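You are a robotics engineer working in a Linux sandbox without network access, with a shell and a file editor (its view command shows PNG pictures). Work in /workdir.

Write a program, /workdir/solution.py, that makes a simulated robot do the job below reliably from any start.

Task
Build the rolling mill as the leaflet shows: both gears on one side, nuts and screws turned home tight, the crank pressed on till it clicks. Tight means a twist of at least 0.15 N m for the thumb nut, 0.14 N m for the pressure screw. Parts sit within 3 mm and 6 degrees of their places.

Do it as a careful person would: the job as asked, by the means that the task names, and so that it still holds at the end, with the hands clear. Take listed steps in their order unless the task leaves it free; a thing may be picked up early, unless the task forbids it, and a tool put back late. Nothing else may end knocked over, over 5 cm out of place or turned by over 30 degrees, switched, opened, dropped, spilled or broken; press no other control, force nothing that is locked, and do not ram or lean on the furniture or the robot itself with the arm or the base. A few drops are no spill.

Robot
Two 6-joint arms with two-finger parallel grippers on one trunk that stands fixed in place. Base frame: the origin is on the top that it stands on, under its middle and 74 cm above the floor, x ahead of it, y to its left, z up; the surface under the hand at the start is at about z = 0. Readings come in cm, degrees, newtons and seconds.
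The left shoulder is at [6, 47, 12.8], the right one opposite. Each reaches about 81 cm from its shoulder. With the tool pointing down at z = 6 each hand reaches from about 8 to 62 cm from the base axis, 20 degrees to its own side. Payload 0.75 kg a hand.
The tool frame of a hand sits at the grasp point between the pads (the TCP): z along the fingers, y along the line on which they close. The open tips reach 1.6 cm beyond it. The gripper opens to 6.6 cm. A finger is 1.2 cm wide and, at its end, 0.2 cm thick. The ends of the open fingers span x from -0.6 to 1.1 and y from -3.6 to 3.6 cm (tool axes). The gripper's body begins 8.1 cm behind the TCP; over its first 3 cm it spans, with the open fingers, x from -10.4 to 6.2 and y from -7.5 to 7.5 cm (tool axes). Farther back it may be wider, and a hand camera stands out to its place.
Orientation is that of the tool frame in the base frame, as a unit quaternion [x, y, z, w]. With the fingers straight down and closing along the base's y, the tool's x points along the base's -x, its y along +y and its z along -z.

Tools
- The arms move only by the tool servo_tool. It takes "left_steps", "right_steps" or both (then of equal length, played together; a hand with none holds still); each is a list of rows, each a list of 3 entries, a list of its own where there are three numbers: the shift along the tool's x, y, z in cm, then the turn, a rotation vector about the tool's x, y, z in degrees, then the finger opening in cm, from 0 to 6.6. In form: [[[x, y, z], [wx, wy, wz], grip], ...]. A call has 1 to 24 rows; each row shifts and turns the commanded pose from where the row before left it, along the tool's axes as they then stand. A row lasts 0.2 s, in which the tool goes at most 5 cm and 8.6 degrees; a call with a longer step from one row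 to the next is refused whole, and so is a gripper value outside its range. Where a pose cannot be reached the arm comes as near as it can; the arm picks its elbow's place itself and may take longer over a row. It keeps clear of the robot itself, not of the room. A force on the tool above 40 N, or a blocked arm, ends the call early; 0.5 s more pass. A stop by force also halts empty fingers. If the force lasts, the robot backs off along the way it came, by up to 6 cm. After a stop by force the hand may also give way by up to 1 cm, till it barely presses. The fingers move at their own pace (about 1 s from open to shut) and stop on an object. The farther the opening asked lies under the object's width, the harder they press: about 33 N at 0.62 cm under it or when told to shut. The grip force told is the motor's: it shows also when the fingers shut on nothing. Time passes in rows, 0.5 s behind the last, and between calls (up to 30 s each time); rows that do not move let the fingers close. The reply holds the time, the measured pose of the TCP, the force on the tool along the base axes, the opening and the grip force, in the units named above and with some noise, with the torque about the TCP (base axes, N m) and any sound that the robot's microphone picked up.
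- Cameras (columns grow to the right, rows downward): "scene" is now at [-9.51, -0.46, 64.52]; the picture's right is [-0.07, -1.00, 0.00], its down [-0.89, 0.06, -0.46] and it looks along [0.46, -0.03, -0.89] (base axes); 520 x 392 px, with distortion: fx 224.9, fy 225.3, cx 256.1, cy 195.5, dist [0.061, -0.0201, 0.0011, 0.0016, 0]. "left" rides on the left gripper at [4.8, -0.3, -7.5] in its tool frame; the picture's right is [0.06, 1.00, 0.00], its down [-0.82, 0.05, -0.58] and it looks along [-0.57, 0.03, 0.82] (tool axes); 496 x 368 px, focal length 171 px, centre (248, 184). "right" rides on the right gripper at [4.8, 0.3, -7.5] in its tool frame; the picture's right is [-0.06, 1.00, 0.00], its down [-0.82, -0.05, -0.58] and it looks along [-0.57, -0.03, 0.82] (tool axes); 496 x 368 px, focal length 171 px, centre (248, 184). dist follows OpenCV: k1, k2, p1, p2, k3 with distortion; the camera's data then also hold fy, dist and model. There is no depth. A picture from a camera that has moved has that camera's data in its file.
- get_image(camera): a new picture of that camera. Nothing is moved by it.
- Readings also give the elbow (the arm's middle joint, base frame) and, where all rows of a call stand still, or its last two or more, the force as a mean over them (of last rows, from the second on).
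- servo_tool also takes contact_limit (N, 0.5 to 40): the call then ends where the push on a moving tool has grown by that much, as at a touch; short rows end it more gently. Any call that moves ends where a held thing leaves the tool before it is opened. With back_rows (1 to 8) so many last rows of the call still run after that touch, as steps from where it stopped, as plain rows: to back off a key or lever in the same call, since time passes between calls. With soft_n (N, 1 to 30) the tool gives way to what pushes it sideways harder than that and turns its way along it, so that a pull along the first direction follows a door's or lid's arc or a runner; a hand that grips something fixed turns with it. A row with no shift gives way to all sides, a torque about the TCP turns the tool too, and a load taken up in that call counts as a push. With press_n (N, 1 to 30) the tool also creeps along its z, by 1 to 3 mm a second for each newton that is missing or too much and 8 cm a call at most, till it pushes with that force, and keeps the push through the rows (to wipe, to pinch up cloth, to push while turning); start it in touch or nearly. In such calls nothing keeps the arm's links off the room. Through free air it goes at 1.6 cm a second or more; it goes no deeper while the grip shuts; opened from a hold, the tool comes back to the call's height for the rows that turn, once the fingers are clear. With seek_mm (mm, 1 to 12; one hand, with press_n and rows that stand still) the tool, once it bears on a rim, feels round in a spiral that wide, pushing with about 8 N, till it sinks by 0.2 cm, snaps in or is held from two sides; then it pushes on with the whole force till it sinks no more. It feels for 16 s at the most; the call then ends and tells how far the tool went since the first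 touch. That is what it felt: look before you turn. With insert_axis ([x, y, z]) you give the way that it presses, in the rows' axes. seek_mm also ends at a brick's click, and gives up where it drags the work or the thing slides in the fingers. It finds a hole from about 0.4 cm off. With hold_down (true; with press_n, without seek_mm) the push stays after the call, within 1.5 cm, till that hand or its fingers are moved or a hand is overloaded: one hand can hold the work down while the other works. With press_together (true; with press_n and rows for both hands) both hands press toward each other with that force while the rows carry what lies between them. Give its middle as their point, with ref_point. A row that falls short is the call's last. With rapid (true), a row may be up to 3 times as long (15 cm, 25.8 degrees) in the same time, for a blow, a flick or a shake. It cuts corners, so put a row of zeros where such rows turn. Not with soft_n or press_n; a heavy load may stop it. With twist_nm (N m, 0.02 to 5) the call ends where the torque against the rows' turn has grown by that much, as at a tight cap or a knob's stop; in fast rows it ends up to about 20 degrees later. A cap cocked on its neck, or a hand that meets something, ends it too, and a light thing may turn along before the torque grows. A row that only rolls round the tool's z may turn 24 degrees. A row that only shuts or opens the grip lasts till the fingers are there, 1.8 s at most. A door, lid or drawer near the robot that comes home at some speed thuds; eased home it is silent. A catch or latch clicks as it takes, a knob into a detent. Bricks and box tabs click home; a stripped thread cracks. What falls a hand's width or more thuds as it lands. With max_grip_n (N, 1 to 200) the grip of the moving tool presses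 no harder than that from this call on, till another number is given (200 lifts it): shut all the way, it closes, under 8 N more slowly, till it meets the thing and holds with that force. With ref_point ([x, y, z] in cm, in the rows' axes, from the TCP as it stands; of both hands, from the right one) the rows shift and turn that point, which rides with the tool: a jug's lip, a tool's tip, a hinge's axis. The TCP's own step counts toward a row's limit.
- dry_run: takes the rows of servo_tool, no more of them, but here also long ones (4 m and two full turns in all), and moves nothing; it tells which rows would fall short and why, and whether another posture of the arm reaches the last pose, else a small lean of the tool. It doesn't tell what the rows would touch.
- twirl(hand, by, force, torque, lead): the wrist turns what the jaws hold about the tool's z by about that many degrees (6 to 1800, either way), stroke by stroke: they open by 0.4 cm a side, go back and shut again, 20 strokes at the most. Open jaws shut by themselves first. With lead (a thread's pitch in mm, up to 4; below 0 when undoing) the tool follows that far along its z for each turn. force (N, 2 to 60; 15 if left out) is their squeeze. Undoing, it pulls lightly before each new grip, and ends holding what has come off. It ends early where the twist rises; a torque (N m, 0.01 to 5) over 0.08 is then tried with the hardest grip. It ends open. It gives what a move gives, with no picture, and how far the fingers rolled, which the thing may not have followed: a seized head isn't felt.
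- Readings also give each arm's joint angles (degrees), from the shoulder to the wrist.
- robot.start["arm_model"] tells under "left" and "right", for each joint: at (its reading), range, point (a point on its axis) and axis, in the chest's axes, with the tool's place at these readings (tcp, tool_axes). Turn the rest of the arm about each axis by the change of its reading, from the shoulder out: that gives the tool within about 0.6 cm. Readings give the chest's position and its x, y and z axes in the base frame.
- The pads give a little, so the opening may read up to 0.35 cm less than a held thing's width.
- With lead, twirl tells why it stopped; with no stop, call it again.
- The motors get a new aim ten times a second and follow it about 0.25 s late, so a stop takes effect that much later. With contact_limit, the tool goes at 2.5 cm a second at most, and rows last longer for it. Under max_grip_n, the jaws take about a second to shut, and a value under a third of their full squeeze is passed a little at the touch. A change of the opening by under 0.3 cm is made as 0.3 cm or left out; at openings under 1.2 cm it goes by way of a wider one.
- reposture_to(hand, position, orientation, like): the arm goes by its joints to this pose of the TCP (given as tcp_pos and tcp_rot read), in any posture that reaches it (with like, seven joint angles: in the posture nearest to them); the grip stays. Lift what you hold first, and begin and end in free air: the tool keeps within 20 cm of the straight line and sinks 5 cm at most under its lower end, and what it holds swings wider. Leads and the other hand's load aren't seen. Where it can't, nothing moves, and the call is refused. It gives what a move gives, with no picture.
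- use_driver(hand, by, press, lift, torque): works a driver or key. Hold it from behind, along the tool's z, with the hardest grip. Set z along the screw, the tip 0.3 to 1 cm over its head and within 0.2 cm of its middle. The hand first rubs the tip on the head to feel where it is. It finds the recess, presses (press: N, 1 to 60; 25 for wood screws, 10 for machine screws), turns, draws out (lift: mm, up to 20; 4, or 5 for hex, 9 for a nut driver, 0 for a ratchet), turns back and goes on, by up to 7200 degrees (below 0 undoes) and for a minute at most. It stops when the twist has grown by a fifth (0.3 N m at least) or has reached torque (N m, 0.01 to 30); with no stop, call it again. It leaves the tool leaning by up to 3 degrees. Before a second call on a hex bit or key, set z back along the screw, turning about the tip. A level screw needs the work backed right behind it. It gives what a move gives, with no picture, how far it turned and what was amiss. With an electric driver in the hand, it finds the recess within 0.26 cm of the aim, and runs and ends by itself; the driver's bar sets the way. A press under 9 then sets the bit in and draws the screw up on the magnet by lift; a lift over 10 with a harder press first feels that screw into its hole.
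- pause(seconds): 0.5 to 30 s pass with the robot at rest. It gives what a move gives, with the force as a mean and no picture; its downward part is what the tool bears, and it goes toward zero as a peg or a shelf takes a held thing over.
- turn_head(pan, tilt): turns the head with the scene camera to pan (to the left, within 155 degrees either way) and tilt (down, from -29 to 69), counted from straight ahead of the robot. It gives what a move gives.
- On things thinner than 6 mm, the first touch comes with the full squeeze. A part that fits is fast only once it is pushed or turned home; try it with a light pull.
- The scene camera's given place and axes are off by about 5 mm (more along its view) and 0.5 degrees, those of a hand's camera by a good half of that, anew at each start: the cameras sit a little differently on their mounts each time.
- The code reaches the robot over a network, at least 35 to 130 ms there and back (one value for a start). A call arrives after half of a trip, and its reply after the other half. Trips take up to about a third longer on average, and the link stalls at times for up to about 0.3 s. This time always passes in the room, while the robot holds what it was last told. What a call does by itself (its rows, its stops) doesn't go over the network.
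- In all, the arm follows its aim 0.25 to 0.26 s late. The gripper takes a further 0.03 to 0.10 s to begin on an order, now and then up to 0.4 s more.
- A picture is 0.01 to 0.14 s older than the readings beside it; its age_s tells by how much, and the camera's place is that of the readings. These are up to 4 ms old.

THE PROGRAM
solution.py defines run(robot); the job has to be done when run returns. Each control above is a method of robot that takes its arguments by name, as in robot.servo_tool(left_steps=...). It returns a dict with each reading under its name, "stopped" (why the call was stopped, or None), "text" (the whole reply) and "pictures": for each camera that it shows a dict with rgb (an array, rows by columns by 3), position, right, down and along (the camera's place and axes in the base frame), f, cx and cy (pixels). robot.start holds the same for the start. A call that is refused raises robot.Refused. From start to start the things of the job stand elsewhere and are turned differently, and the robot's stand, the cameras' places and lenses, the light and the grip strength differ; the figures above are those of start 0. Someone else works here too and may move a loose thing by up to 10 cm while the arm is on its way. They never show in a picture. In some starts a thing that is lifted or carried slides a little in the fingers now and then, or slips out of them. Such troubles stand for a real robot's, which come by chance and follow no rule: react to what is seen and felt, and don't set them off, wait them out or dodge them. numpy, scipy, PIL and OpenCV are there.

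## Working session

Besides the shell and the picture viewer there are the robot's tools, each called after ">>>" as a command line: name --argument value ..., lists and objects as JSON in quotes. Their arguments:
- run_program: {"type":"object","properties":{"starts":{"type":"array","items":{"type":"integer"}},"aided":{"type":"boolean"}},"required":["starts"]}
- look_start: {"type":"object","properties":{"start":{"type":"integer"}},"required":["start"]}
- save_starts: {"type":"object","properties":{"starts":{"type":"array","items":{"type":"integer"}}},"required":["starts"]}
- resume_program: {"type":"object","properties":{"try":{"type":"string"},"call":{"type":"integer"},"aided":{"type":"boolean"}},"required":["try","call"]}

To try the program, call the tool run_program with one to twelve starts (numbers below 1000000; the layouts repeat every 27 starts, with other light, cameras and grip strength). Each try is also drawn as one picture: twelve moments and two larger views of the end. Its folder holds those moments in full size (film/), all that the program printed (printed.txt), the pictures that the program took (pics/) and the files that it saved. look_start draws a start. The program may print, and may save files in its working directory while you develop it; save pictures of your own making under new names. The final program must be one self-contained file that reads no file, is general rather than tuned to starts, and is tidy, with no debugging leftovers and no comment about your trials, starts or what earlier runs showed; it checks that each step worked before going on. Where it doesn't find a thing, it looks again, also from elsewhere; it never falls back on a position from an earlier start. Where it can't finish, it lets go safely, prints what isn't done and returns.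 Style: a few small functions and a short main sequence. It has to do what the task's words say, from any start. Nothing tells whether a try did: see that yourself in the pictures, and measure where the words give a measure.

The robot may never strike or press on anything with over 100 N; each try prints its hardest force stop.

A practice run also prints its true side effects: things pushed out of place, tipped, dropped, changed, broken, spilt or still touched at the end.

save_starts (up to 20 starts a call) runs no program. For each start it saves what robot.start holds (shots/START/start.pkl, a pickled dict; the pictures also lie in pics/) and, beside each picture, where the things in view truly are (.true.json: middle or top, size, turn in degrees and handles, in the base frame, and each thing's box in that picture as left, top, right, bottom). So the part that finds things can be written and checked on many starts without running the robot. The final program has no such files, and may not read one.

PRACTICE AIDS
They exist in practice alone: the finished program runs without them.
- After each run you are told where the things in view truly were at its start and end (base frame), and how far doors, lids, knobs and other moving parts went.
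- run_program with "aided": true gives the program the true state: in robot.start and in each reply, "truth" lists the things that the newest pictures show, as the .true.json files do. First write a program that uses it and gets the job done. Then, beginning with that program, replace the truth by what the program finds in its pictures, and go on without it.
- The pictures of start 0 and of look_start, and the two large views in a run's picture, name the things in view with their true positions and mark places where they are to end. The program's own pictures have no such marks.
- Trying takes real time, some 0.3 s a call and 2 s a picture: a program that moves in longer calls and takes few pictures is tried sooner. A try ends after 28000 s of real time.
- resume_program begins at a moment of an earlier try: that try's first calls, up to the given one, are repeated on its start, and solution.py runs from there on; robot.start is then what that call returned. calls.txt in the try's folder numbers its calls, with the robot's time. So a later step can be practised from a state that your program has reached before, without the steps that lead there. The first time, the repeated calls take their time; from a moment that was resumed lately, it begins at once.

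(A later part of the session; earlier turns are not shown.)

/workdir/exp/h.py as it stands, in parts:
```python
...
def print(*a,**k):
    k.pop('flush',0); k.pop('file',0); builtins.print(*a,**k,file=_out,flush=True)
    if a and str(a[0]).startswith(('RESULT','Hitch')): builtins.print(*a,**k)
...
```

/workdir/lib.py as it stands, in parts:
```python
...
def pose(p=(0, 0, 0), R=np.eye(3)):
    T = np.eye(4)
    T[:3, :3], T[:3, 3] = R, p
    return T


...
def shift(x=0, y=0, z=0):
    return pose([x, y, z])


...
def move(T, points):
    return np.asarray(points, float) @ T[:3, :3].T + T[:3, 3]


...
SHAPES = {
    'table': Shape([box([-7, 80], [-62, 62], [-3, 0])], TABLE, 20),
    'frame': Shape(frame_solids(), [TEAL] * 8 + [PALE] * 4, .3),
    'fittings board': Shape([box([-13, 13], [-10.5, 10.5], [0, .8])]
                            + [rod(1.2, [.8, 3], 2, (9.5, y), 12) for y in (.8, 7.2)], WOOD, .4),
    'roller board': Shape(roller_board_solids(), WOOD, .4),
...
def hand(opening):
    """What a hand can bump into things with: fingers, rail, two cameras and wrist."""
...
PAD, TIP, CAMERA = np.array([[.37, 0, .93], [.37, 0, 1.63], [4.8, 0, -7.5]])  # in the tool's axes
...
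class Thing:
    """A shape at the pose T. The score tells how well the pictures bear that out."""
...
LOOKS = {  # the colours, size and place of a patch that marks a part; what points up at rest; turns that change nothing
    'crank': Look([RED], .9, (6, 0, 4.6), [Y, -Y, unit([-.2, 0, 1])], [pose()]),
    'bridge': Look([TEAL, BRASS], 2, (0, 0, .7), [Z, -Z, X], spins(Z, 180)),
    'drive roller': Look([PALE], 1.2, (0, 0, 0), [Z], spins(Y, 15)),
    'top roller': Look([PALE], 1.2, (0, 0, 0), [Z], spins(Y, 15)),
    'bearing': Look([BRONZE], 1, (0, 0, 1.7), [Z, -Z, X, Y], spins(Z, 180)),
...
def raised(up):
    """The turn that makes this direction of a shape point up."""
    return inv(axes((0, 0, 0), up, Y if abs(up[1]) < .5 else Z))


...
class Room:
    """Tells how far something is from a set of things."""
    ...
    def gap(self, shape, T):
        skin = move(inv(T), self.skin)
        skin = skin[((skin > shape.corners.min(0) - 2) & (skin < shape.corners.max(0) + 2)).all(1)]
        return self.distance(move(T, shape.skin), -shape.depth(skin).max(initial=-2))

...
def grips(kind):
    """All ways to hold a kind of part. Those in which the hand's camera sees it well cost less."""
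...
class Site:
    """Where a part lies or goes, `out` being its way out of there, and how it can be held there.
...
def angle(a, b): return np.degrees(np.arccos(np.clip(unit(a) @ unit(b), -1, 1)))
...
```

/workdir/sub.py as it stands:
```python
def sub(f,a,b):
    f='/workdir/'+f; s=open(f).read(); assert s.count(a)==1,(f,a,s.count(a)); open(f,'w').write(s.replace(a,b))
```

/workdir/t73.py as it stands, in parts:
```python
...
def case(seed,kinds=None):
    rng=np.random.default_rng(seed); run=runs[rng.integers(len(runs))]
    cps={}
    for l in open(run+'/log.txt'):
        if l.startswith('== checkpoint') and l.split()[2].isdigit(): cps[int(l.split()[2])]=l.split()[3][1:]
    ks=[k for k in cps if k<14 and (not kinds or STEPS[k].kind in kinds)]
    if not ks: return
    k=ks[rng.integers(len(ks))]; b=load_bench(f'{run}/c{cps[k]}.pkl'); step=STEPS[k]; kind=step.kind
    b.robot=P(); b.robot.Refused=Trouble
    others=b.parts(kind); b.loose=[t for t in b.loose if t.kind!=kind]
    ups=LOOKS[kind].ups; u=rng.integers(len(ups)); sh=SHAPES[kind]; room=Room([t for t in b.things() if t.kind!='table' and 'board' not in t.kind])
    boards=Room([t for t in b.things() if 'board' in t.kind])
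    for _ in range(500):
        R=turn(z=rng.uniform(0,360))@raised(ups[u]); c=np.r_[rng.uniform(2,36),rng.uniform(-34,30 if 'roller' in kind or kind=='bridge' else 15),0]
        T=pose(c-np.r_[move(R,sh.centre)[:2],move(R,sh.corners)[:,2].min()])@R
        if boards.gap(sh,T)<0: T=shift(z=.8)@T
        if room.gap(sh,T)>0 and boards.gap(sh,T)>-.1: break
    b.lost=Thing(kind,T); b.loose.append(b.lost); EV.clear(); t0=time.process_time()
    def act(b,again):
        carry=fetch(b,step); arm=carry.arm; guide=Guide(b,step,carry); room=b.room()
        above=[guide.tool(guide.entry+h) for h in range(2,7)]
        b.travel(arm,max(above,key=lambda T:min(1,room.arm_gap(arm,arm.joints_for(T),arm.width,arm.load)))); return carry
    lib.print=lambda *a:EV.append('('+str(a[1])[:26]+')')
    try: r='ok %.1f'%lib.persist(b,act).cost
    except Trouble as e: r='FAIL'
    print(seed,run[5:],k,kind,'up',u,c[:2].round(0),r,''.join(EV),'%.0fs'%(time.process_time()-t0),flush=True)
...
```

```bash
cd /workdir && sed -i "s|    lib.print=lambda \*a:EV.append('('+str(a\[1\])\[:26\]+')')|    lib.print=lambda *a:EV.append('('+str(a[1])[:26]+')')\n    import signal\n    def late(*a): raise TimeoutError\n    signal.signal(signal.SIGALRM,late); signal.alarm(240)|; s|    except Trouble as e: r='FAIL'|    except Trouble as e: r='FAIL'\n    except TimeoutError: r='SLOW'\n    signal.alarm(0)|" t73.py && export OMP_NUM_THREADS=1 OPENBLAS_NUM_THREADS=1; (timeout 1700 python3 t73.py "range(62,400,2)" > v/o0.txt 2>&1 & timeout 1700 python3 t73.py "range(7,400,2)" > v/o1.txt 2>&1; wait); sort -n v/o0.txt v/o1.txt | cut -c1-220
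```

```text
Still running in the background as job /tmp/bash_jobs.1000/41c41d116e8f (pid 14650).
```

```bash
cd /workdir; sort -n v/o0.txt v/o1.txt > v/mc1.txt; wc -l v/mc1.txt; grep -v " ok [0-9.]* S\{0,2\} [0-9]\{1,2\}s" v/mc1.txt | cut -c1-260
```

```text
68 v/mc1.txt
7 054_start120 8 bridge up 2 [ 10. -15.] SLOW SSSSSS(no hand can bring the brid)SSSS 235s
23 048_start10 9 nut up 1 [ 6. -2.] FAIL C(no hand can get at the nut)C(no hand can get at the nut)C(no hand can get at the nut)C(no hand can get at the nut)C(no hand can get at the nut)C(no hand can get at the nut)C(no hand can get at the nut)C(no hand can ge
33 054_start119 6 block up 1 [28. -7.] ok 2.2 CaCaSS 53s
37 048_start22 9 nut up 1 [ 26. -18.] ok 1.8 CaSS 193s
41 051_start71 13 crank up 2 [30.  8.] ok 2.4 CaS 24s
45 054_start120 8 bridge up 2 [18. 18.] SLOW SSSSSS(no hand can bring the brid)SSS 233s
47 048_start18 10 nut up 1 [ 6. 13.] ok 0.8 SSS 171s
51 051_start55 13 crank up 2 [29.  2.] ok 2.4 CaCaS 36s
55 054_start121 11 screw up 2 [ 10. -10.] ok 5.6 S 102s
62 051_start56 8 bridge up 1 [19. 22.] SLOW SSSSSS(no hand can bring the brid)SSSS 235s
92 051_start56 8 bridge up 2 [  3. -34.] SLOW SSSSSS(no hand can bring the brid)SSS 234s
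104 054_start113 4 bearing up 1 [ 27. -14.] ok 0.3 CaSS 22s
128 054_start115 9 nut up 2 [ 16. -30.] ok 1.3 CaSS 85s
138 051_start71 8 bridge up 2 [34. 21.] SLOW SSSSSS(no hand can bring the brid)SSSSS 235s
```

```bash
cd /workdir && cat > t74.py <<'E'
from lib import *
kind=sys.argv[1] if len(sys.argv)>1 else 'bridge'
table=Room([Thing('table',pose())]); sh=SHAPES[kind]
G=grips(kind); print(len(G))
for u,up in enumerate(LOOKS[kind].ups):
    R=raised(up); T=shift(30,0,-move(R,sh.corners)[:,2].min())@R
    site=Site(kind,T,3*Z,table); print('up',up)
    for k,g in enumerate(G):
        for j,P in enumerate(site.poses):
            if site.costs[k,j]<np.inf and j<2:
                tool=P@g.G
                print('   ',k,j,move(g.G,PAD).round(1),'lean %.0f'%angle(tool[:3,2],-Z),'cost %.1f'%site.costs[k,j],'gap %.2f'%table.gap(hand(round(g.width+1.4,1)),tool))
E
sed -i '1i import sys' t74.py; python3 t74.py bridge | awk '/^up/ || /lean (40|50)/'
```

```text
up [0. 0. 1.]
    21 0 [0.  0.  1.1] lean 50 cost 2.1 gap 0.23
    21 1 [0.  0.  1.1] lean 50 cost 2.1 gap 0.23
    22 0 [0.  0.  1.1] lean 50 cost 2.2 gap -1.43
    22 1 [0.  0.  1.1] lean 50 cost 2.2 gap -1.43
    23 0 [0.  0.  1.1] lean 40 cost 1.4 gap 0.21
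    23 1 [0.  0.  1.1] lean 40 cost 1.4 gap 0.21
    24 0 [0.  0.  1.1] lean 40 cost 1.5 gap 0.19
    24 1 [0.  0.  1.1] lean 40 cost 1.5 gap 0.19
    39 0 [0.  0.  1.1] lean 40 cost 1.5 gap 0.19
    39 1 [0.  0.  1.1] lean 40 cost 1.5 gap 0.19
    40 0 [0.  0.  1.1] lean 40 cost 1.4 gap 0.21
    40 1 [0.  0.  1.1] lean 40 cost 1.4 gap 0.21
    41 0 [0.  0.  1.1] lean 50 cost 2.2 gap -1.43
    41 1 [0.  0.  1.1] lean 50 cost 2.2 gap -1.43
    42 0 [0.  0.  1.1] lean 50 cost 2.1 gap 0.23
    42 1 [0.  0.  1.1] lean 50 cost 2.1 gap 0.23
    60 0 [2.7 4.4 0.9] lean 40 cost 2.0 gap -0.01
    60 1 [2.7 4.4 0.9] lean 40 cost 2.0 gap -0.01
    61 0 [2.7 4.4 0.9] lean 40 cost 2.4 gap 0.01
    61 1 [2.7 4.4 0.9] lean 40 cost 2.4 gap 0.01
    62 0 [2.7 4.4 0.9] lean 50 cost 2.7 gap -1.48
    62 1 [2.7 4.4 0.9] lean 50 cost 2.7 gap -1.48
    63 0 [2.7 4.4 0.9] lean 50 cost 3.1 gap 0.03
    63 1 [2.7 4.4 0.9] lean 50 cost 3.1 gap 0.03
    104 0 [2.7 4.4 0.5] lean 40 cost 2.7 gap -0.41
    104 1 [2.7 4.4 0.5] lean 40 cost 2.7 gap -0.41
    105 0 [2.7 4.4 0.5] lean 40 cost 3.1 gap -0.39
    105 1 [2.7 4.4 0.5] lean 40 cost 3.1 gap -0.39
    106 0 [2.7 4.4 0.5] lean 50 cost 3.4 gap -1.47
    106 1 [2.7 4.4 0.5] lean 50 cost 3.4 gap -1.47
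    107 0 [2.7 4.4 0.5] lean 50 cost 3.8 gap -0.37
    107 1 [2.7 4.4 0.5] lean 50 cost 3.8 gap -0.37
up [-0. -0. -1.]
    0 0 [0.  0.  1.1] lean 50 cost 2.2 gap -0.17
    0 1 [0.  0.  1.1] lean 50 cost 2.2 gap -0.17
    1 0 [0.  0.  1.1] lean 40 cost 1.5 gap -0.19
    1 1 [0.  0.  1.1] lean 40 cost 1.5 gap -0.19
    2 0 [0.  0.  1.1] lean 40 cost 1.4 gap -0.21
    2 1 [0.  0.  1.1] lean 40 cost 1.4 gap -0.21
    17 0 [0.  0.  1.1] lean 40 cost 1.4 gap -0.21
    17 1 [0.  0.  1.1] lean 40 cost 1.4 gap -0.21
    18 0 [0.  0.  1.1] lean 40 cost 1.5 gap -0.19
    18 1 [0.  0.  1.1] lean 40 cost 1.5 gap -0.19
    19 0 [0.  0.  1.1] lean 50 cost 2.2 gap -0.17
    19 1 [0.  0.  1.1] lean 50 cost 2.2 gap -0.17
    78 0 [2.7 4.4 0.9] lean 50 cost 3.1 gap 0.03
    78 1 [2.7 4.4 0.9] lean 50 cost 3.1 gap 0.03
    79 0 [2.7 4.4 0.9] lean 50 cost 2.7 gap -1.48
    79 1 [2.7 4.4 0.9] lean 50 cost 2.7 gap -1.48
    80 0 [2.7 4.4 0.9] lean 40 cost 2.4 gap 0.01
    80 1 [2.7 4.4 0.9] lean 40 cost 2.4 gap 0.01
    81 0 [2.7 4.4 0.9] lean 40 cost 2.0 gap -0.01
    81 1 [2.7 4.4 0.9] lean 40 cost 2.0 gap -0.01
    122 0 [2.7 4.4 0.5] lean 50 cost 3.8 gap 0.43
    122 1 [2.7 4.4 0.5] lean 50 cost 3.8 gap 0.43
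    123 0 [2.7 4.4 0.5] lean 50 cost 3.4 gap -1.49
    123 1 [2.7 4.4 0.5] lean 50 cost 3.4 gap -1.49
    124 0 [2.7 4.4 0.5] lean 40 cost 3.1 gap 0.41
    124 1 [2.7 4.4 0.5] lean 40 cost 3.1 gap 0.41
    125 0 [2.7 4.4 0.5] lean 40 cost 2.7 gap 0.39
    125 1 [2.7 4.4 0.5] lean 40 cost 2.7 gap 0.39
up [1. 0. 0.]
    60 0 [2.7 4.4 0.9] lean 50 cost 2.7 gap 2.00
    61 0 [2.7 4.4 0.9] lean 50 cost 3.1 gap 2.00
    62 0 [2.7 4.4 0.9] lean 40 cost 2.0 gap 2.00
    63 0 [2.7 4.4 0.9] lean 40 cost 2.4 gap 2.00
    78 0 [2.7 4.4 0.9] lean 40 cost 2.4 gap 2.00
    79 0 [2.7 4.4 0.9] lean 40 cost 2.0 gap 2.00
    80 0 [2.7 4.4 0.9] lean 50 cost 3.1 gap 2.00
    81 0 [2.7 4.4 0.9] lean 50 cost 2.7 gap 2.00
    104 0 [2.7 4.4 0.5] lean 50 cost 3.4 gap 2.00
    105 0 [2.7 4.4 0.5] lean 50 cost 3.8 gap 2.00
    106 0 [2.7 4.4 0.5] lean 40 cost 2.7 gap 2.00
    107 0 [2.7 4.4 0.5] lean 40 cost 3.1 gap 2.00
    122 0 [2.7 4.4 0.5] lean 40 cost 3.1 gap 2.00
    123 0 [2.7 4.4 0.5] lean 40 cost 2.7 gap 2.00
    124 0 [2.7 4.4 0.5] lean 50 cost 3.8 gap 2.00
    125 0 [2.7 4.4 0.5] lean 50 cost 3.4 gap 2.00
```

```bash
cd /workdir; ls; cat build.sh; grep -n "TURNING_PINCHES" -A14 src/*.py | head -80; wc -l src/*.py
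```

```text
build.sh
data.py
ed.py
exp
explib.py
geo.py
kin.py
lib.py
mon.sh
mont.py
old
parts.py
pics
putmlp.py
runs
shots
solution.py
src
start0
sub.py
t1.py
t10.py
t11.py
t12.py
t13.py
t14.py
t15.py
t16.py
t17.py
t18.py
t19.py
t2.py
t20.py
t21.py
t22.py
t23.py
t24.py
t25.py
t26.py
t27.py
t28.py
t29.py
t3.py
t30.py
t31.py
t32.py
t33.py
t34.py
t35.py
t36.py
t37.py
t38.py
t39.py
t4.py
t40.py
t41.py
t42.py
t43.py
t44.py
t45.py
t46.py
t47.py
t48.py
t49.py
t5.py
t50.py
t51.py
t52.py
t53.py
t54.py
t55.py
t56.py
t57.py
t58.py
t59.py
t6.py
t60.py
t61.py
t62.py
t63.py
t64.py
t65.py
t66.py
t67.py
t68.py
t69.py
t7.py
t70.py
t71.py
t72.py
t73.py
t74.py
t8.py
t9.py
v
vw.py
#!/bin/bash
# build.sh exp.py : development build; without argument: the final program
cd /workdir
if [ -z "$1" ]; then cat src/[a-z]_*.py > solution.py; else cat src/[a-y]_*.py src/dev.py "$@" > solution.py; fi
cat src/[a-y]_*.py src/dev.py > lib.py
python3 -c "import ast;ast.parse(open('solution.py').read())"
src/f_plan.py:44:TURNING_PINCHES = {  # these serve only to turn a part over
src/f_plan.py-45-    'bearing': [((0, 1.1, 2.4), X, 3.8)],
src/f_plan.py-46-    'block': [((0, 0, 1.1), Y, 2.7), ((0, 1.1, 1.6), X, 3.8)],
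src/f_plan.py-47-    'bridge': [((2.7, 4.4, .9), Y, 2.2), ((2.7, 4.4, .5), Y, 2.2)],
src/f_plan.py-48-    'crank': [((6, 0, 5), X, 2.34)],
src/f_plan.py-49-}
src/f_plan.py-50-Grip = namedtuple('Grip', 'G width cost fitting')  # G: the tool in the part's axes; fitting: good for putting it on
src/f_plan.py-51-Hold = namedtuple('Hold', 'cost T opening')  # T: the part's pose, of those that are alike
src/f_plan.py-52-Carry = namedtuple('Carry', 'cost arm grip start end', defaults=[None] * 4)
src/f_plan.py-53-by_cost = attrgetter('cost')
src/f_plan.py-54-
src/f_plan.py-55-
src/f_plan.py-56-@lru_cache(None)
src/f_plan.py-57-def grips(kind):
src/f_plan.py-58-    """All ways to hold a kind of part. Those in which the hand's camera sees it well cost less."""
--
src/f_plan.py:61:    for rank, (point, closing, width) in enumerate(PINCHES[kind] + TURNING_PINCHES.get(kind, [])):
src/f_plan.py-62-        for lean, flip in product(spins(Y, 10), spins(Z, 180)):
src/f_plan.py-63-            G = axes(point, np.roll(closing, 1), closing) @ lean @ flip @ pose(-PAD)
src/f_plan.py-64-            in_view = move(inv(G), Z if kind == 'crank' else SHAPES[kind].centre)[0].clip(-1, 1)
src/f_plan.py-65-            eye = move(G, CAMERA)
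src/f_plan.py-66-            shank_hidden = kind == 'screw' and SHAPES[kind].hides(eye, [[0, 0, 2.8] + .4 * unit(eye * (1 - Z))])[0]
src/f_plan.py-67-            fitting = rank < len(PINCHES[kind]) and (kind != 'crank' or in_view > 0)  # the crank's hub has to show
src/f_plan.py-68-            ways.append(Grip(G, width, .7 * rank + .2 * (1 - in_view) + 1.5 * shank_hidden, fitting))
src/f_plan.py-69-    return [grip for grip in ways if part.gap(hand(round(grip.width + .3, 1)), grip.G) > 0]
src/f_plan.py-70-
src/f_plan.py-71-
src/f_plan.py-72-class Site:
src/f_plan.py-73-    """Where a part lies or goes, `out` being its way out of there, and how it can be held there.
src/f_plan.py-74-
src/f_plan.py-75-    The hand needs one of the `spares` in opening, the `least` gap to other things and room to draw `back`.
  153 src/a_geom.py
   94 src/b_models.py
  219 src/c_vision.py
  229 src/d_arm.py
   58 src/dev.py
  138 src/e_find.py
  214 src/f_plan.py
  170 src/g_bench.py
  241 src/h_skills.py
  117 src/i_fasten.py
   72 src/y_main.py
   14 src/z_run.py
 1719 total
```

```bash
cd /workdir; cat t73.py; echo ------; cat t74.py; echo -----; cat ed.py
```

```text
# kinematic Monte Carlo of fetch() for parts lying anyhow
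import lib, sys, time, glob
from lib import *
def follow(a,path,learn=1,**o):
    if len(path): a.q=a.goal=a.aim=path[-1]
    return True
Arm.follow=follow
class P: pass
def look_(a): p=P(); p.side=a.side; return p
Arm.look=look_
def set_grip(a,o,**k): a.grip=o; a.opening=o
Arm.set_grip=set_grip; Arm.holds=lambda a,w:True
def close_in(a,tool):
    a.go(tool); a.opening=max(a.grip-1.4,.5); a.grip=0; return a.opening
lib.close_in=close_in; lib.measure_load=lambda a,p:True; lib.contrast=lambda *a:1
lib.fit=lambda p,s,T,*a,**k:Fit(T,1,1)
def examine(b,arm,t):
    ps=b.close_views(arm,t); arm.opening=OPEN
    if not ps: b.loose.remove(t); raise Trouble('no views')
    return ps
Bench.examine=examine
def search(b,kind):
    if not b.parts(kind): b.loose.append(b.lost)
    return b.parts(kind)
Bench.search=search; Bench.overview=lambda b:None
EV=[]
def tag(name,f):
    def g(*a,**k): EV.append(name); return f(*a,**k)
    return g
lib.clear_out=tag('C',lib.clear_out); lib.put_down=tag('S',lib.put_down); lib.set_aside=tag('a',lib.set_aside)
runs=sorted(glob.glob('runs/054_*')+glob.glob('runs/051_*')+glob.glob('runs/048_*'))
def case(seed,kinds=None):
    rng=np.random.default_rng(seed); run=runs[rng.integers(len(runs))]
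    cps={}
    for l in open(run+'/log.txt'):
        if l.startswith('== checkpoint') and l.split()[2].isdigit(): cps[int(l.split()[2])]=l.split()[3][1:]
    ks=[k for k in cps if k<14 and (not kinds or STEPS[k].kind in kinds)]
    if not ks: return
    k=ks[rng.integers(len(ks))]; b=load_bench(f'{run}/c{cps[k]}.pkl'); step=STEPS[k]; kind=step.kind
    b.robot=P(); b.robot.Refused=Trouble
    others=b.parts(kind); b.loose=[t for t in b.loose if t.kind!=kind]
    ups=LOOKS[kind].ups; u=rng.integers(len(ups)); sh=SHAPES[kind]; room=Room([t for t in b.things() if t.kind!='table' and 'board' not in t.kind])
    boards=Room([t for t in b.things() if 'board' in t.kind])
    for _ in range(500):
        R=turn(z=rng.uniform(0,360))@raised(ups[u]); c=np.r_[rng.uniform(2,36),rng.uniform(-34,30 if 'roller' in kind or kind=='bridge' else 15),0]
        T=pose(c-np.r_[move(R,sh.centre)[:2],move(R,sh.corners)[:,2].min()])@R
        if boards.gap(sh,T)<0: T=shift(z=.8)@T
        if room.gap(sh,T)>0 and boards.gap(sh,T)>-.1: break
    b.lost=Thing(kind,T); b.loose.append(b.lost); EV.clear(); t0=time.process_time()
    def act(b,again):
        carry=fetch(b,step); arm=carry.arm; guide=Guide(b,step,carry); room=b.room()
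        above=[guide.tool(guide.entry+h) for h in range(2,7)]
        b.travel(arm,max(above,key=lambda T:min(1,room.arm_gap(arm,arm.joints_for(T),arm.width,arm.load)))); return carry
    lib.print=lambda *a:EV.append('('+str(a[1])[:26]+')')
    import signal
    def late(*a): raise TimeoutError
    signal.signal(signal.SIGALRM,late); signal.alarm(240)
    try: r='ok %.1f'%lib.persist(b,act).cost
    except Trouble as e: r='FAIL'
    except TimeoutError: r='SLOW'
    signal.alarm(0)
    print(seed,run[5:],k,kind,'up',u,c[:2].round(0),r,''.join(EV),'%.0fs'%(time.process_time()-t0),flush=True)
if __name__=='__main__':
    for s in eval(sys.argv[1]): case(s,sys.argv[2].split(',') if len(sys.argv)>2 else None)
------
import sys
from lib import *
kind=sys.argv[1] if len(sys.argv)>1 else 'bridge'
table=Room([Thing('table',pose())]); sh=SHAPES[kind]
G=grips(kind); print(len(G))
for u,up in enumerate(LOOKS[kind].ups):
    R=raised(up); T=shift(30,0,-move(R,sh.corners)[:,2].min())@R
    site=Site(kind,T,3*Z,table); print('up',up)
    for k,g in enumerate(G):
        for j,P in enumerate(site.poses):
            if site.costs[k,j]<np.inf and j<2:
                tool=P@g.G
                print('   ',k,j,move(g.G,PAD).round(1),'lean %.0f'%angle(tool[:3,2],-Z),'cost %.1f'%site.costs[k,j],'gap %.2f'%table.gap(hand(round(g.width+1.4,1)),tool))
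-----
from sub import sub
sub('src/b_models.py','''    'leaflet': Shape([prism([(-9.65, 0), (-9.35, 0), (5, 26.5), (4.7, 26.5)], [-21, 21], 1),
                      box([-9.4, 9.65], [-21, 21], [0, .3])], PALE, .6),
''','''    'leaflet': Shape([prism([(-9.65, 0), (4.7, 26.5), (9.65, 0)], [-21, 21], 1)], PALE, .6),
''')
sub('src/f_plan.py','''def prospect(arms, site, goal):
    """The cost of holding a part at a site so that it could at least be turned as its goal needs."""
    ahead = goal.costs.min(1)
    return min(site.hold(arm, k).cost + ahead[k] for arm in arms for k in np.argsort(site.costs.min(1) + ahead)[:6])
''','''def prospect(arms, site, goal):
    """The cost of holding a part at a site so that it could at least be turned as its goal needs."""
    ahead = np.minimum(goal.costs.min(1), Site(goal.kind, goal.T, goal.out, goal.room).costs.min(1) + 10)
    return min(site.hold(arm, k).cost + ahead[k] for arm in arms for k in np.argsort(site.costs.min(1) + ahead)[:8])
''')
sub('src/g_bench.py','''        for k, point in enumerate([last] + sorted(boards + elsewhere, key=lambda p: norm(p - last))):
            if not self.parts(kind):
                self.survey([point])
            if not self.parts(kind) and k == 0:
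                pictures = [picture for arm in self.arms for picture in self.views(arm, self.frame_views(arm))]
                self.loose += find_astray(kind, self.frame.T @ STEPS[len(self.done)].place, pictures, self.things())
''','''        if self.missing(kind):
            self.survey([last])
        if not self.parts(kind):
            pictures = [picture for arm in self.arms for picture in self.views(arm, self.frame_views(arm))]
            self.loose += find_astray(kind, self.frame.T @ STEPS[len(self.done)].place, pictures, self.things())
        for point in sorted(boards + elsewhere, key=lambda p: norm(p - last)):
            if not self.parts(kind):
                self.survey([point])
''')
sub('src/g_bench.py','''If none is known, looks farther and farther from where one was last."""''','''Looks for lost ones, farther and farther from where one was last."""''')
```

```bash
cd /workdir; cat src/a_geom.py src/b_models.py src/f_plan.py
```

```text
"""Builds the rolling mill with two arms.

Models of the parts are fitted to the cameras' pictures. Each part is picked up, measured in the fingers, led into the
frame and looked at there before the next one follows. Lengths are in cm; poses are 4x4 matrices.
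"""
from collections import namedtuple
from functools import lru_cache
from itertools import cycle, islice, product
from operator import attrgetter

import cv2
import numpy as np
from scipy import ndimage
from scipy.optimize import least_squares
from scipy.spatial import ConvexHull
from scipy.spatial.transform import Rotation

# ---------------------------------------------------------------- geometry

X, Y, Z = np.eye(3)
RNG = np.random.default_rng(0)


class Trouble(Exception):
    """A step did not work."""


def norm(v):
    return np.linalg.norm(v, axis=-1)


def unit(v):
    return np.asarray(v, float) / np.maximum(norm(v), 1e-12)[..., None]


def pose(p=(0, 0, 0), R=np.eye(3)):
    T = np.eye(4)
    T[:3, :3], T[:3, 3] = R, p
    return T


def twist(d):
    """The pose for a shift and a rotation vector."""
    return pose(d[:3], cv2.Rodrigues(np.array(d[3:], float))[0])


def untwist(T):
    return np.r_[T[:3, 3], Rotation.from_matrix(T[:3, :3]).as_rotvec()]


def shift(x=0, y=0, z=0):
    return pose([x, y, z])


def turn(x=0, y=0, z=0):
    return twist(np.radians([0, 0, 0, x, y, z]))


def inv(T):
    return pose(-T[:3, :3].T @ T[:3, 3], T[:3, :3].T)


def move(T, points):
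    return np.asarray(points, float) @ T[:3, :3].T + T[:3, 3]


def spins(axis, step):
    """The turns about an axis, every so many degrees."""
    return [turn(*axis * a) for a in range(0, 360, step)]


def axes(p, z, y):
    """The pose at p with this z axis and its y axis as near to y as can be."""
    x = unit(np.cross(y, z))
    return pose(p, np.c_[x, np.cross(unit(z), x), unit(z)])


def box(xs, ys, zs):
    return np.array([[x, y, z] for x in xs for y in ys for z in zs], float)


def prism(polygon, span, axis):
    return np.vstack([np.insert(np.array(polygon, float), axis, s, 1) for s in span])


def rod(radii, span, axis=2, at=(0, 0), sides=20):
    """The corners of a round solid that has these radii at these places along an axis."""
    a = np.arange(sides) * 2 * np.pi / sides
    ring = np.c_[np.cos(a), np.sin(a)] * 2 / (1 + np.cos(np.pi / sides))
    return np.vstack([prism(ring * r + at, [s], axis) for r, s in zip(np.broadcast_to(radii, len(span)), span)])


def mirrored(solids, axis):
    return solids + [s * (1 - 2 * np.eye(3)[axis]) for s in solids]


def lattice(reach, step):
    """Points so far apart that reach so far from zero along each axis."""
    return np.stack(np.meshgrid(*(np.arange(-(r // step), r // step + 1) * step for r in reach)), -1).reshape(-1, 3)


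def edge_samples(corners, step):
    """Points along a convex solid's edges, each with the edge's direction and the normals of its two faces."""
    hull = ConvexHull(corners)
    normals = hull.equations[:, :3]
    for (f, k), g in np.ndenumerate(hull.neighbors):
        if g > f and normals[f] @ normals[g] < .9999:
            a, b = corners[np.delete(hull.simplices[f], k)]
            n = max(1, round(norm(b - a) / step))
            yield from ([a + (i + .5) / n * (b - a), unit(b - a), normals[f], normals[g]] for i in range(n))


class Shape:
    """A union of convex solids, each of one colour, with points sampled along its edges."""

    def __init__(self, solids, colours=0, step=.2):
        self.solids, self.corners, self.colours = solids, np.vstack(solids), np.broadcast_to(colours, len(solids))
        self.centre = (self.corners.min(0) + self.corners.max(0)) / 2
        self.radius = norm(self.corners - self.centre).max()
        self.planes = [np.unique(ConvexHull(corners).equations.round(5), axis=0) for corners in solids]
        self.edges = self.unburied(np.array([edge for corners in solids for edge in edge_samples(corners, step)]))
        self.skin = np.vstack([self.corners, self.edges[:, 0]])
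        self.girth = len(self.seen_from(self.centre + [20, 30, 60])[0])

    def unburied(self, edges):
        """The edge samples that are neither inside another solid nor on a flush seam."""
        p, _, n1, n2 = edges.transpose(1, 0, 2)
        cos = (n1 * n2).sum(1)[:, None]
        d1, d2 = .02 * unit(cos * n1 - n2), .02 * unit(cos * n2 - n1)
        c1, c2, e1, e2 = (self.depth(p + d) > 0 for d in (d1 + n1 / 200, d2 + n2 / 200, n1 / 40 - d1, n2 / 40 - d2))
        return edges[(~c1 & ~c2) | (~c1 & e1) | (~c2 & e2)]

    def depth(self, points):
        """How deep each point lies inside (negative outside)."""
        return np.max([-(points @ q[:, :3].T + q[:, 3]).max(1) for q in self.planes], 0)

    def hides(self, eye, points):
        """For each point, whether the shape is in the way from the eye to it."""
        points, hit = np.asarray(points), np.zeros(len(points), bool)
        for q in self.planes:
            rate = (points - eye) @ q[:, :3].T
            t = -(q[:, :3] @ eye + q[:, 3] + .015) / np.where(np.abs(rate) < 1e-9, 1e-9, rate)
            hit |= np.where(rate < 0, t, 0).max(1).clip(0) < np.where(rate >= 0, t, 1).min(1).clip(max=1)
        return hit

    def seen_from(self, eye):
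        """The edge samples that show from there, and which of them are rims."""
        p, _, n1, n2 = self.edges.transpose(1, 0, 2)
        a, b = (n1 * (eye - p)).sum(1), (n2 * (eye - p)).sum(1)
        k = np.flatnonzero((a * b < 0) | (((n1 * n2).sum(1) < .7) & (np.maximum(a, b) > 0)))
        k = k[~self.hides(eye, p[k])]
        return self.edges[k], (a * b < 0)[k]


# ---------------------------------------------------------------- the kit and the hand

def flanges(z0, z1):
    return mirrored(mirrored([box([1.555, 1.9], [1.07, 1.35], [z0, z1])], 1), 0)


def bearing_solids():
    groove = [(0, .92), (.39, 1.02), (.68, 1.31), (.78, 1.7)]
    wall = [(.78, 0), (1.555, 0), (1.555, 3.4), (1.03, 3.4), (.78, 3.1)]
    halves = [wall] + [[(p[0], 0), (q[0], 0), p, q] for p, q in zip(groove, groove[1:])]
    return mirrored([prism(h, [-1.35, 1.35], 1) for h in halves], 0) + flanges(0, 3.4)


def roller_solids(end):
    return [rod(1.7, [-2.9, 2.9], 1), rod(.75, [end, 6.08], 1, sides=14), rod(1.77, [6.08, 7.22], 1)]


def frame_solids():
    rounding = ((0, .35), (.1, .1), (.35, 0), (1.05, 0), (1.3, .1), (1.4, .35))
    plate = np.vstack([box([e - 7.5, 7.5 - e], [e - 6.6, 6.6 - e], [z]) for z, e in rounding])
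    cheek = [box([-3.58, 3.58], [3.43, 5.37], [1.4, 7])] + mirrored([box([1.62, 3.58], [3.43, 5.37], [7, 15.6])], 0)
    pins = [rod(.3 if x * y < 0 else .25, [15.6, 17.8 if x * y < 0 else 16.6], 2, (x, y), 10)
            for x in (-2.6, 2.6) for y in (-4.4, 4.4)]
    return [plate, box([-3, 3], [-3.43, 3.43], [1.4, 5.2])] + mirrored(cheek, 1) + pins


def roller_board_solids():
    cradles = [box([x + s * .85, x + s * 1.55], [3.6, 5.2], [.8, 3.2]) for x in (-8.5, -2) for s in (-1, 1)]
    return [box([-12, 12], [-9.5, 9.5], [0, .8])] + mirrored(cradles, 1)


def robot_solids():
    trunk = [rod(5, [0, 4]), rod(3.8, [4, 9]), np.vstack([rod(3, [9]), rod(3, [40], 2, (-6, 0))])]
    plate = move(shift(6, 47) @ turn(z=22.5), rod(10.6, [0, 1], sides=8))
    return trunk + mirrored([plate, rod([6.5, 6.5, 6], [1, 8, 16], 2, (6, 47), 12)], 1)


def bridge_solids():
    end = [box([-3.6, 3.6], [3.3, 5.5], [0, 1.4]), rod(.82, [1.4, 1.8], 2, (0, 4.4), 16)]
    return [box([-1.36, 1.36], [-3.3, 3.3], [0, 1.4])] + mirrored(end, 1)


TABLE, WOOD, BRONZE, BRASS, BLACK, PALE, RED, TEAL = range(8)
SHAPES = {
    'table': Shape([box([-7, 80], [-62, 62], [-3, 0])], TABLE, 20),
    'frame': Shape(frame_solids(), [TEAL] * 8 + [PALE] * 4, .3),
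    'fittings board': Shape([box([-13, 13], [-10.5, 10.5], [0, .8])]
                            + [rod(1.2, [.8, 3], 2, (9.5, y), 12) for y in (.8, 7.2)], WOOD, .4),
    'roller board': Shape(roller_board_solids(), WOOD, .4),
    'leaflet': Shape([prism([(-9.65, 0), (4.7, 26.5), (9.65, 0)], [-21, 21], 1)], PALE, .6),
    'robot': Shape(robot_solids(), BLACK, .5),
    'bearing': Shape(bearing_solids(), BRONZE, .15),
    'block': Shape([box([-1.555, 1.555], [-1.35, 1.35], [1, 2.2]), box([-.75, .75], [-1.35, 1.35], [0, 1])]
                   + flanges(1, 2.2), BLACK, .15),
    'drive roller': Shape(roller_solids(-6.17) + [rod(.56, [-7.7, -6.17], 1, sides=12)], [PALE, PALE, BLACK, PALE]),
    'top roller': Shape(roller_solids(-5.8), [PALE, PALE, BLACK]),
    'bridge': Shape(bridge_solids(), [TEAL] + [TEAL, BRASS] * 2),
    'nut': Shape([rod(.8, [0, .35], sides=16), rod(1.1, [.35, 1.41], sides=16)]
                 + [rod(.3, [z, z + .03], sides=8) for z in (-.03, 1.41)], BRASS, .15),
    'screw': Shape([rod([.3, .4, .4], [0, .1, 4.8], sides=12), rod(1.5, [4.8, 5.8]), rod(1.22, [5.8, 6])],
                   [PALE, PALE, RED], .15),
    'crank': Shape([rod(1.17, [0, 2.05]), box([1, 6.75], [-.73, .73], [1.13, 1.84]),
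                    rod([.8, 1.17, 1.17, .8], [1.9, 2.2, 6.95, 7.25], 2, (6, 0), 16)], [BLACK, BLACK, RED]),
}
SHAPES['bridged frame'] = Shape(frame_solids() + [s + 15.6 * Z for s in bridge_solids()],
                                [*SHAPES['frame'].colours, *SHAPES['bridge'].colours], .3)

FINGER = np.vstack([box([-.15, .88], [0, .06], [1.63]), box([-1.52, 1.67], [.38, 2.06], [-2.53])])
FINGER_ROOT = np.vstack([rod(1, [.38, 6], 1, (.9, -3.8), 12), box([-2.1], [.25, 6], [-3.2]),
                         box([-2.5, 1.9], [.2, 6], [-7])])


def fingers(opening, solids=(FINGER, FINGER_ROOT)):
    return mirrored([s + Y * opening / 2 for s in solids], 1)


@lru_cache(None)
def hand(opening):
    """What a hand can bump into things with: fingers, rail, two cameras and wrist."""
    root = box([-2.4, 2.8], [.4, 2.7], [-5.5, -8])
    finger = [np.vstack([FINGER, box([-.25, .95], [.22], [1.6])]), np.vstack([FINGER[4:], root])]
    body = [box([-2.7, 2.7], [-7.5, 7.5], [-7.7, -12]), box([2.7, 6.3], [-1.9, 1.9], [-7.3, -11]),
            box([-11.6, -2.7], [-2.3, 2.3], [-8.3, -14]), rod(4, [-12, -23], sides=8)]
    return Shape(fingers(opening, finger) + body, BLACK, .45)


def fingertips(opening):
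    """The edges of the fingers that show clearly in their own hand's camera."""
    tips = Shape(fingers(opening, [FINGER]), BLACK, .1)
    x, y, z = tips.edges[:, 0].T
    tips.edges = tips.edges[(z > -2.2) & ~((x > .9) & (np.abs(y) < opening / 2 + .39) & (z < .9))]
    return tips



# ---------------------------------------------------------------- planning

class Room:
    """Tells how far something is from a set of things."""

    def __init__(self, things):
        self.things, self.bodies = things, [(thing.shape, inv(thing.T), thing.centre) for thing in things]
        self.skin = np.vstack([move(thing.T, thing.shape.skin) for thing in things])

    def distance(self, points, enough=2.):
        for shape, back, centre in self.bodies:
            near = points[((points - centre) ** 2).sum(1) < (shape.radius + enough) ** 2]
            if len(near):
                enough = min(enough, -shape.depth(move(back, near)).max())
        return enough

    def gap(self, shape, T):
        skin = move(inv(T), self.skin)
        skin = skin[((skin > shape.corners.min(0) - 2) & (skin < shape.corners.max(0) + 2)).all(1)]
        return self.distance(move(T, shape.skin), -shape.depth(skin).max(initial=-2))

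    def arm_gap(self, arm, q, opening, load=None):
        """For the hand, what it holds and the forearm. An arm that cannot stand so has none."""
        if not arm.within_reach(q):
            return -9
        tool, shape = arm.tool_at(q, arm.errors), hand(round(opening, 1))
        forearm = self.distance(np.linspace(move(tool, -HAND * Z), arm.elbow(q), 8), 6) - 4
        return min(forearm, arm.gap_to_base(q, shape.skin), self.gap(shape, tool),
                   self.gap(load.shape, tool @ load.T) if load else 2)


PINCHES = {  # where the pads meet a part, the axis along which they close and its width there
    'bearing': [((1.25, 0, 2.85), Y, 2.7), ((0, 0, .55), Y, 2.7), ((0, 0, 1.9), X, 3.11)],
    'block': [((0, 0, 1.95), Y, 2.7), ((0, 0, 1.75), X, 3.11)],
    'drive roller': [((0, .3, 0), X, 3.4)],
    'top roller': [((0, .3, 0), X, 3.4)],
    'bridge': [((0, 0, 1.1), X, 2.72)],
    'nut': [((0, 0, 1.05), Y, 2.2), ((0, 0, 1.65), Y, 2.2), ((0, 0, .55), Y, 2.2)],
    'screw': [((0, 0, 5.4), Y, 3.), ((1.1, 0, 5.4), Z, 1.2), ((0, 0, 3), Y, .8), ((0, 0, 1.2), Y, .8)],
    'crank': [((3.5, 0, 1.485), Z, .71)],
}
TURNING_PINCHES = {  # these serve only to turn a part over
    'bearing': [((0, 1.1, 2.4), X, 3.8)],
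    'block': [((0, 0, 1.1), Y, 2.7), ((0, 1.1, 1.6), X, 3.8)],
    'bridge': [((2.7, 4.4, .9), Y, 2.2), ((2.7, 4.4, .5), Y, 2.2)],
    'crank': [((6, 0, 5), X, 2.34)],
}
Grip = namedtuple('Grip', 'G width cost fitting')  # G: the tool in the part's axes; fitting: good for putting it on
Hold = namedtuple('Hold', 'cost T opening')  # T: the part's pose, of those that are alike
Carry = namedtuple('Carry', 'cost arm grip start end', defaults=[None] * 4)
by_cost = attrgetter('cost')


@lru_cache(None)
def grips(kind):
    """All ways to hold a kind of part. Those in which the hand's camera sees it well cost less."""
    part = Room([Thing(kind, pose())])
    ways = []
    for rank, (point, closing, width) in enumerate(PINCHES[kind] + TURNING_PINCHES.get(kind, [])):
        for lean, flip in product(spins(Y, 10), spins(Z, 180)):
            G = axes(point, np.roll(closing, 1), closing) @ lean @ flip @ pose(-PAD)
            in_view = move(inv(G), Z if kind == 'crank' else SHAPES[kind].centre)[0].clip(-1, 1)
            eye = move(G, CAMERA)
            shank_hidden = kind == 'screw' and SHAPES[kind].hides(eye, [[0, 0, 2.8] + .4 * unit(eye * (1 - Z))])[0]
            fitting = rank < len(PINCHES[kind]) and (kind != 'crank' or in_view > 0)  # the crank's hub has to show
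            ways.append(Grip(G, width, .7 * rank + .2 * (1 - in_view) + 1.5 * shank_hidden, fitting))
    return [grip for grip in ways if part.gap(hand(round(grip.width + .3, 1)), grip.G) > 0]


class Site:
    """Where a part lies or goes, `out` being its way out of there, and how it can be held there.

    The hand needs one of the `spares` in opening, the `least` gap to other things and room to draw `back`.
    All costs are weighed by `care`."""

    def __init__(self, kind, T, out, room, spares=(1.4,), least=.05, back=5.5, care=1, alike=None):
        self.kind, self.T, self.out, self.room = kind, T, out, room
        self.spares, self.least, self.back, self.care = spares, least, back, care
        self.poses, self.holds = T @ np.array(alike or LOOKS[kind].alike), {}
        G, costs = np.array([grip.G for grip in grips(kind)]), np.array([grip.cost for grip in grips(kind)])
        lean = np.degrees(np.arccos(np.clip(-G[:, :3, 2] @ self.poses[:, 2, :3].T, -1, 1)))
        slope = G[:, :3, 1] @ self.poses[:, 2, :3].T
        costs = (lean / 35) ** 2 + 8 * slope ** 2 + costs[:, None]
        self.costs = np.where((lean < 66) & (costs < 9), care * costs, np.inf)

    def clearance(self, arm, tool, opening):
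        """The narrowest gap on the hand's way to this pose and on the way out."""
        gap, way_in = 2, [tool @ shift(z=-self.back * k) for k in (0, 1, .3, .6)]
        for T in way_in + [pose(self.out * k / 3) @ tool for k in (1, 2, 3)]:
            q = arm.joints_for(T)
            gap = min(gap, self.room.arm_gap(arm, q, opening)) if arm.within_reach(q, SLACK) else -9
            if gap < self.least:
                break
        return gap

    def reachable(self, arm, k):
        """The holds with grip number k that the arm can reach. Joints near their limits add to the cost."""
        usable = self.costs[k] < np.inf
        for T, cost in zip(self.poses[usable], self.costs[k][usable]):
            q = arm.joints_for(pose(self.out) @ T @ grips(self.kind)[k].G)
            if arm.within_reach(q, SLACK):
                strain = 3 * np.exp((SLACK - np.minimum(q - LOWEST, HIGHEST - q)) / .12).sum() + (q[5] / 6) ** 2
                yield Hold(cost + self.care * strain, T, 0)

    def hold(self, arm, k):
        """The best way for this arm to hold the part here with grip number k."""
        if (arm, k) not in self.holds:
            grip, best = grips(self.kind)[k], Hold(np.inf, None, 0)
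            for way, (n, spare) in product(sorted(self.reachable(arm, k), key=by_cost), enumerate(self.spares)):
                if way.cost + .3 * n < best.cost - .1:
                    gap = self.clearance(arm, way.T @ grip.G, grip.width + spare)
                    cost = way.cost + .3 * n + 5 * max(.35 - gap, 0) + 25 * max(.05 - gap, 0)
                    if gap >= self.least and cost < best.cost:
                        best = Hold(cost, way.T, grip.width + spare)
            self.holds[arm, k] = best
        return self.holds[arm, k]


def plan_carry(arms, first, second, limit):
    """The best arm and grip that fit both sites, if any cost less than the limit."""
    best, ahead = Carry(limit), second.costs.min(1)
    bounds = first.costs.min(1) + ahead
    for k, arm in product(np.argsort(bounds), arms):
        if bounds[k] < best.cost and first.hold(arm, k).cost + ahead[k] < best.cost:
            cost = first.hold(arm, k).cost + second.hold(arm, k).cost
            if cost < best.cost:
                best = Carry(cost, arm, grips(first.kind)[k], first.hold(arm, k), second.hold(arm, k))
    return best


def free_places(shape, turns, room, near):
    """Poses for a shape on the bare table: near a point and with room about them first, each in the next few turns."""
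    clutter, turns = Room([thing for thing in room.things if thing.kind != 'table']), cycle(turns)
    spots = [(clutter.distance(p + box([0], [0], [.2, 6, 12]), 5), p) for p in lattice((18, 36, 0), 2) + [28, 0, 0]]
    spots = [p for free, p in sorted(spots, key=lambda s: norm(s[1] - near) - 3 * s[0]) if free > 2.5]
    for spot in spots:
        for R in islice(turns, 3):
            T = pose(spot - np.r_[move(R, shape.centre)[:2], move(R, shape.corners)[:, 2].min()]) @ R
            if clutter.gap(shape, T) > 1.2:
                yield T


def resting_places(kind, room, near):
    """Poses in which a part stays when it is let go, the upright ones first."""
    for up in [up for up in LOOKS[kind].ups if up[2] >= 0 and not (kind == 'screw' and up[2])]:
        turns = [turn(z=k * 137.5) @ raised(up) for k in range(34)]
        yield from islice(free_places(SHAPES[kind], turns, room, near), 90)


def prospect(arms, site, goal):
    """The cost of holding a part at a site so that it could at least be turned as its goal needs."""
    ahead = np.minimum(goal.costs.min(1), Site(goal.kind, goal.T, goal.out, goal.room).costs.min(1) + 10)
    return min(site.hold(arm, k).cost + ahead[k] for arm in arms for k in np.argsort(site.costs.min(1) + ahead)[:8])


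def plan_stopover(arms, source, goal, limit):
    """The best carry to a place on the table from where the part can go on to its goal, or at least lies better."""
    best, patience = Carry(limit), np.inf
    for T in resting_places(source.kind, source.room, goal.T[:3, 3]):
        site, patience = Site(source.kind, T, 3 * Z, source.room), patience - 1
        there = plan_carry(arms, source, site, best.cost - goal.costs.min())
        if there.arm:
            onward = plan_carry(arms, goal, site, min(best.cost - there.cost, 20))
            if onward.arm:
                best, patience = there._replace(cost=there.cost + onward.cost), min(patience, 20)
            elif there.cost + 20 < best.cost:
                best = min(best, there._replace(cost=there.cost + 20 + prospect(arms, site, goal)), key=by_cost)
        if patience == 0:
            break
    return best


def over_the_top(first, last, clear):
    """The poses between two others on the lowest clear way that goes up, across and down, or None."""
    for z in np.arange(min(first[2, 3], last[2, 3]), 36, 3):
        top = [shift(z=z - T[2, 3]) @ T for T in (first, last) if z > T[2, 3] + 1]
        if clear(first, *top, last):
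            return top
    return None


def side_step(arm, ways, clear):
    """Adds a way that goes a random step farther than one of these, mostly up and toward the shoulder."""
    for way in [ways[k] for k in RNG.integers(len(ways), size=30)]:
        drift = 2 * Z + 3 * unit(arm.shoulder - way[-1][:3, 3])
        via = pose(RNG.normal(drift, 3)) @ way[-1] @ turn(*RNG.normal(0, 8, 3))
        if clear(way[-1], via):
            ways.append(way + [via])
            return


def plan_way(arm, room, goal, opening, load):
    """Tool poses that lead the arm to the goal clear of everything. Near its ends the way may be as tight as they."""
    start = arm.tool_at(arm.goal, arm.errors)
    gaps = [room.arm_gap(arm, q, opening, load) for q in (arm.joints_for(start, arm.goal), arm.joints_for(goal))]

    def clear(first, *poses):
        for q in RNG.permutation(arm.path(arm.joints_for(first), poses, 1.2)):
            distances = norm(arm.tool_at(q, arm.errors)[:3, 3] - [start[:3, 3], goal[:3, 3]])
            if room.arm_gap(arm, q, opening, load) < min(margin, *np.maximum(gaps, -1) - .15 + distances / 8):
                return False
        return True

    for margin in (1.3, .8, .4) if gaps[1] > -.3 else ():
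        there, back = [[start]], [[goal]]
        for _ in range(12):
            top = over_the_top(there[-1][-1], back[-1][-1], clear)
            if top is not None:
                return there[-1][1:] + top + back[-1][::-1]
            side_step(arm, there, clear)
            side_step(arm, back, clear)
    raise Trouble(f'the {arm.side} arm has no clear way')
```

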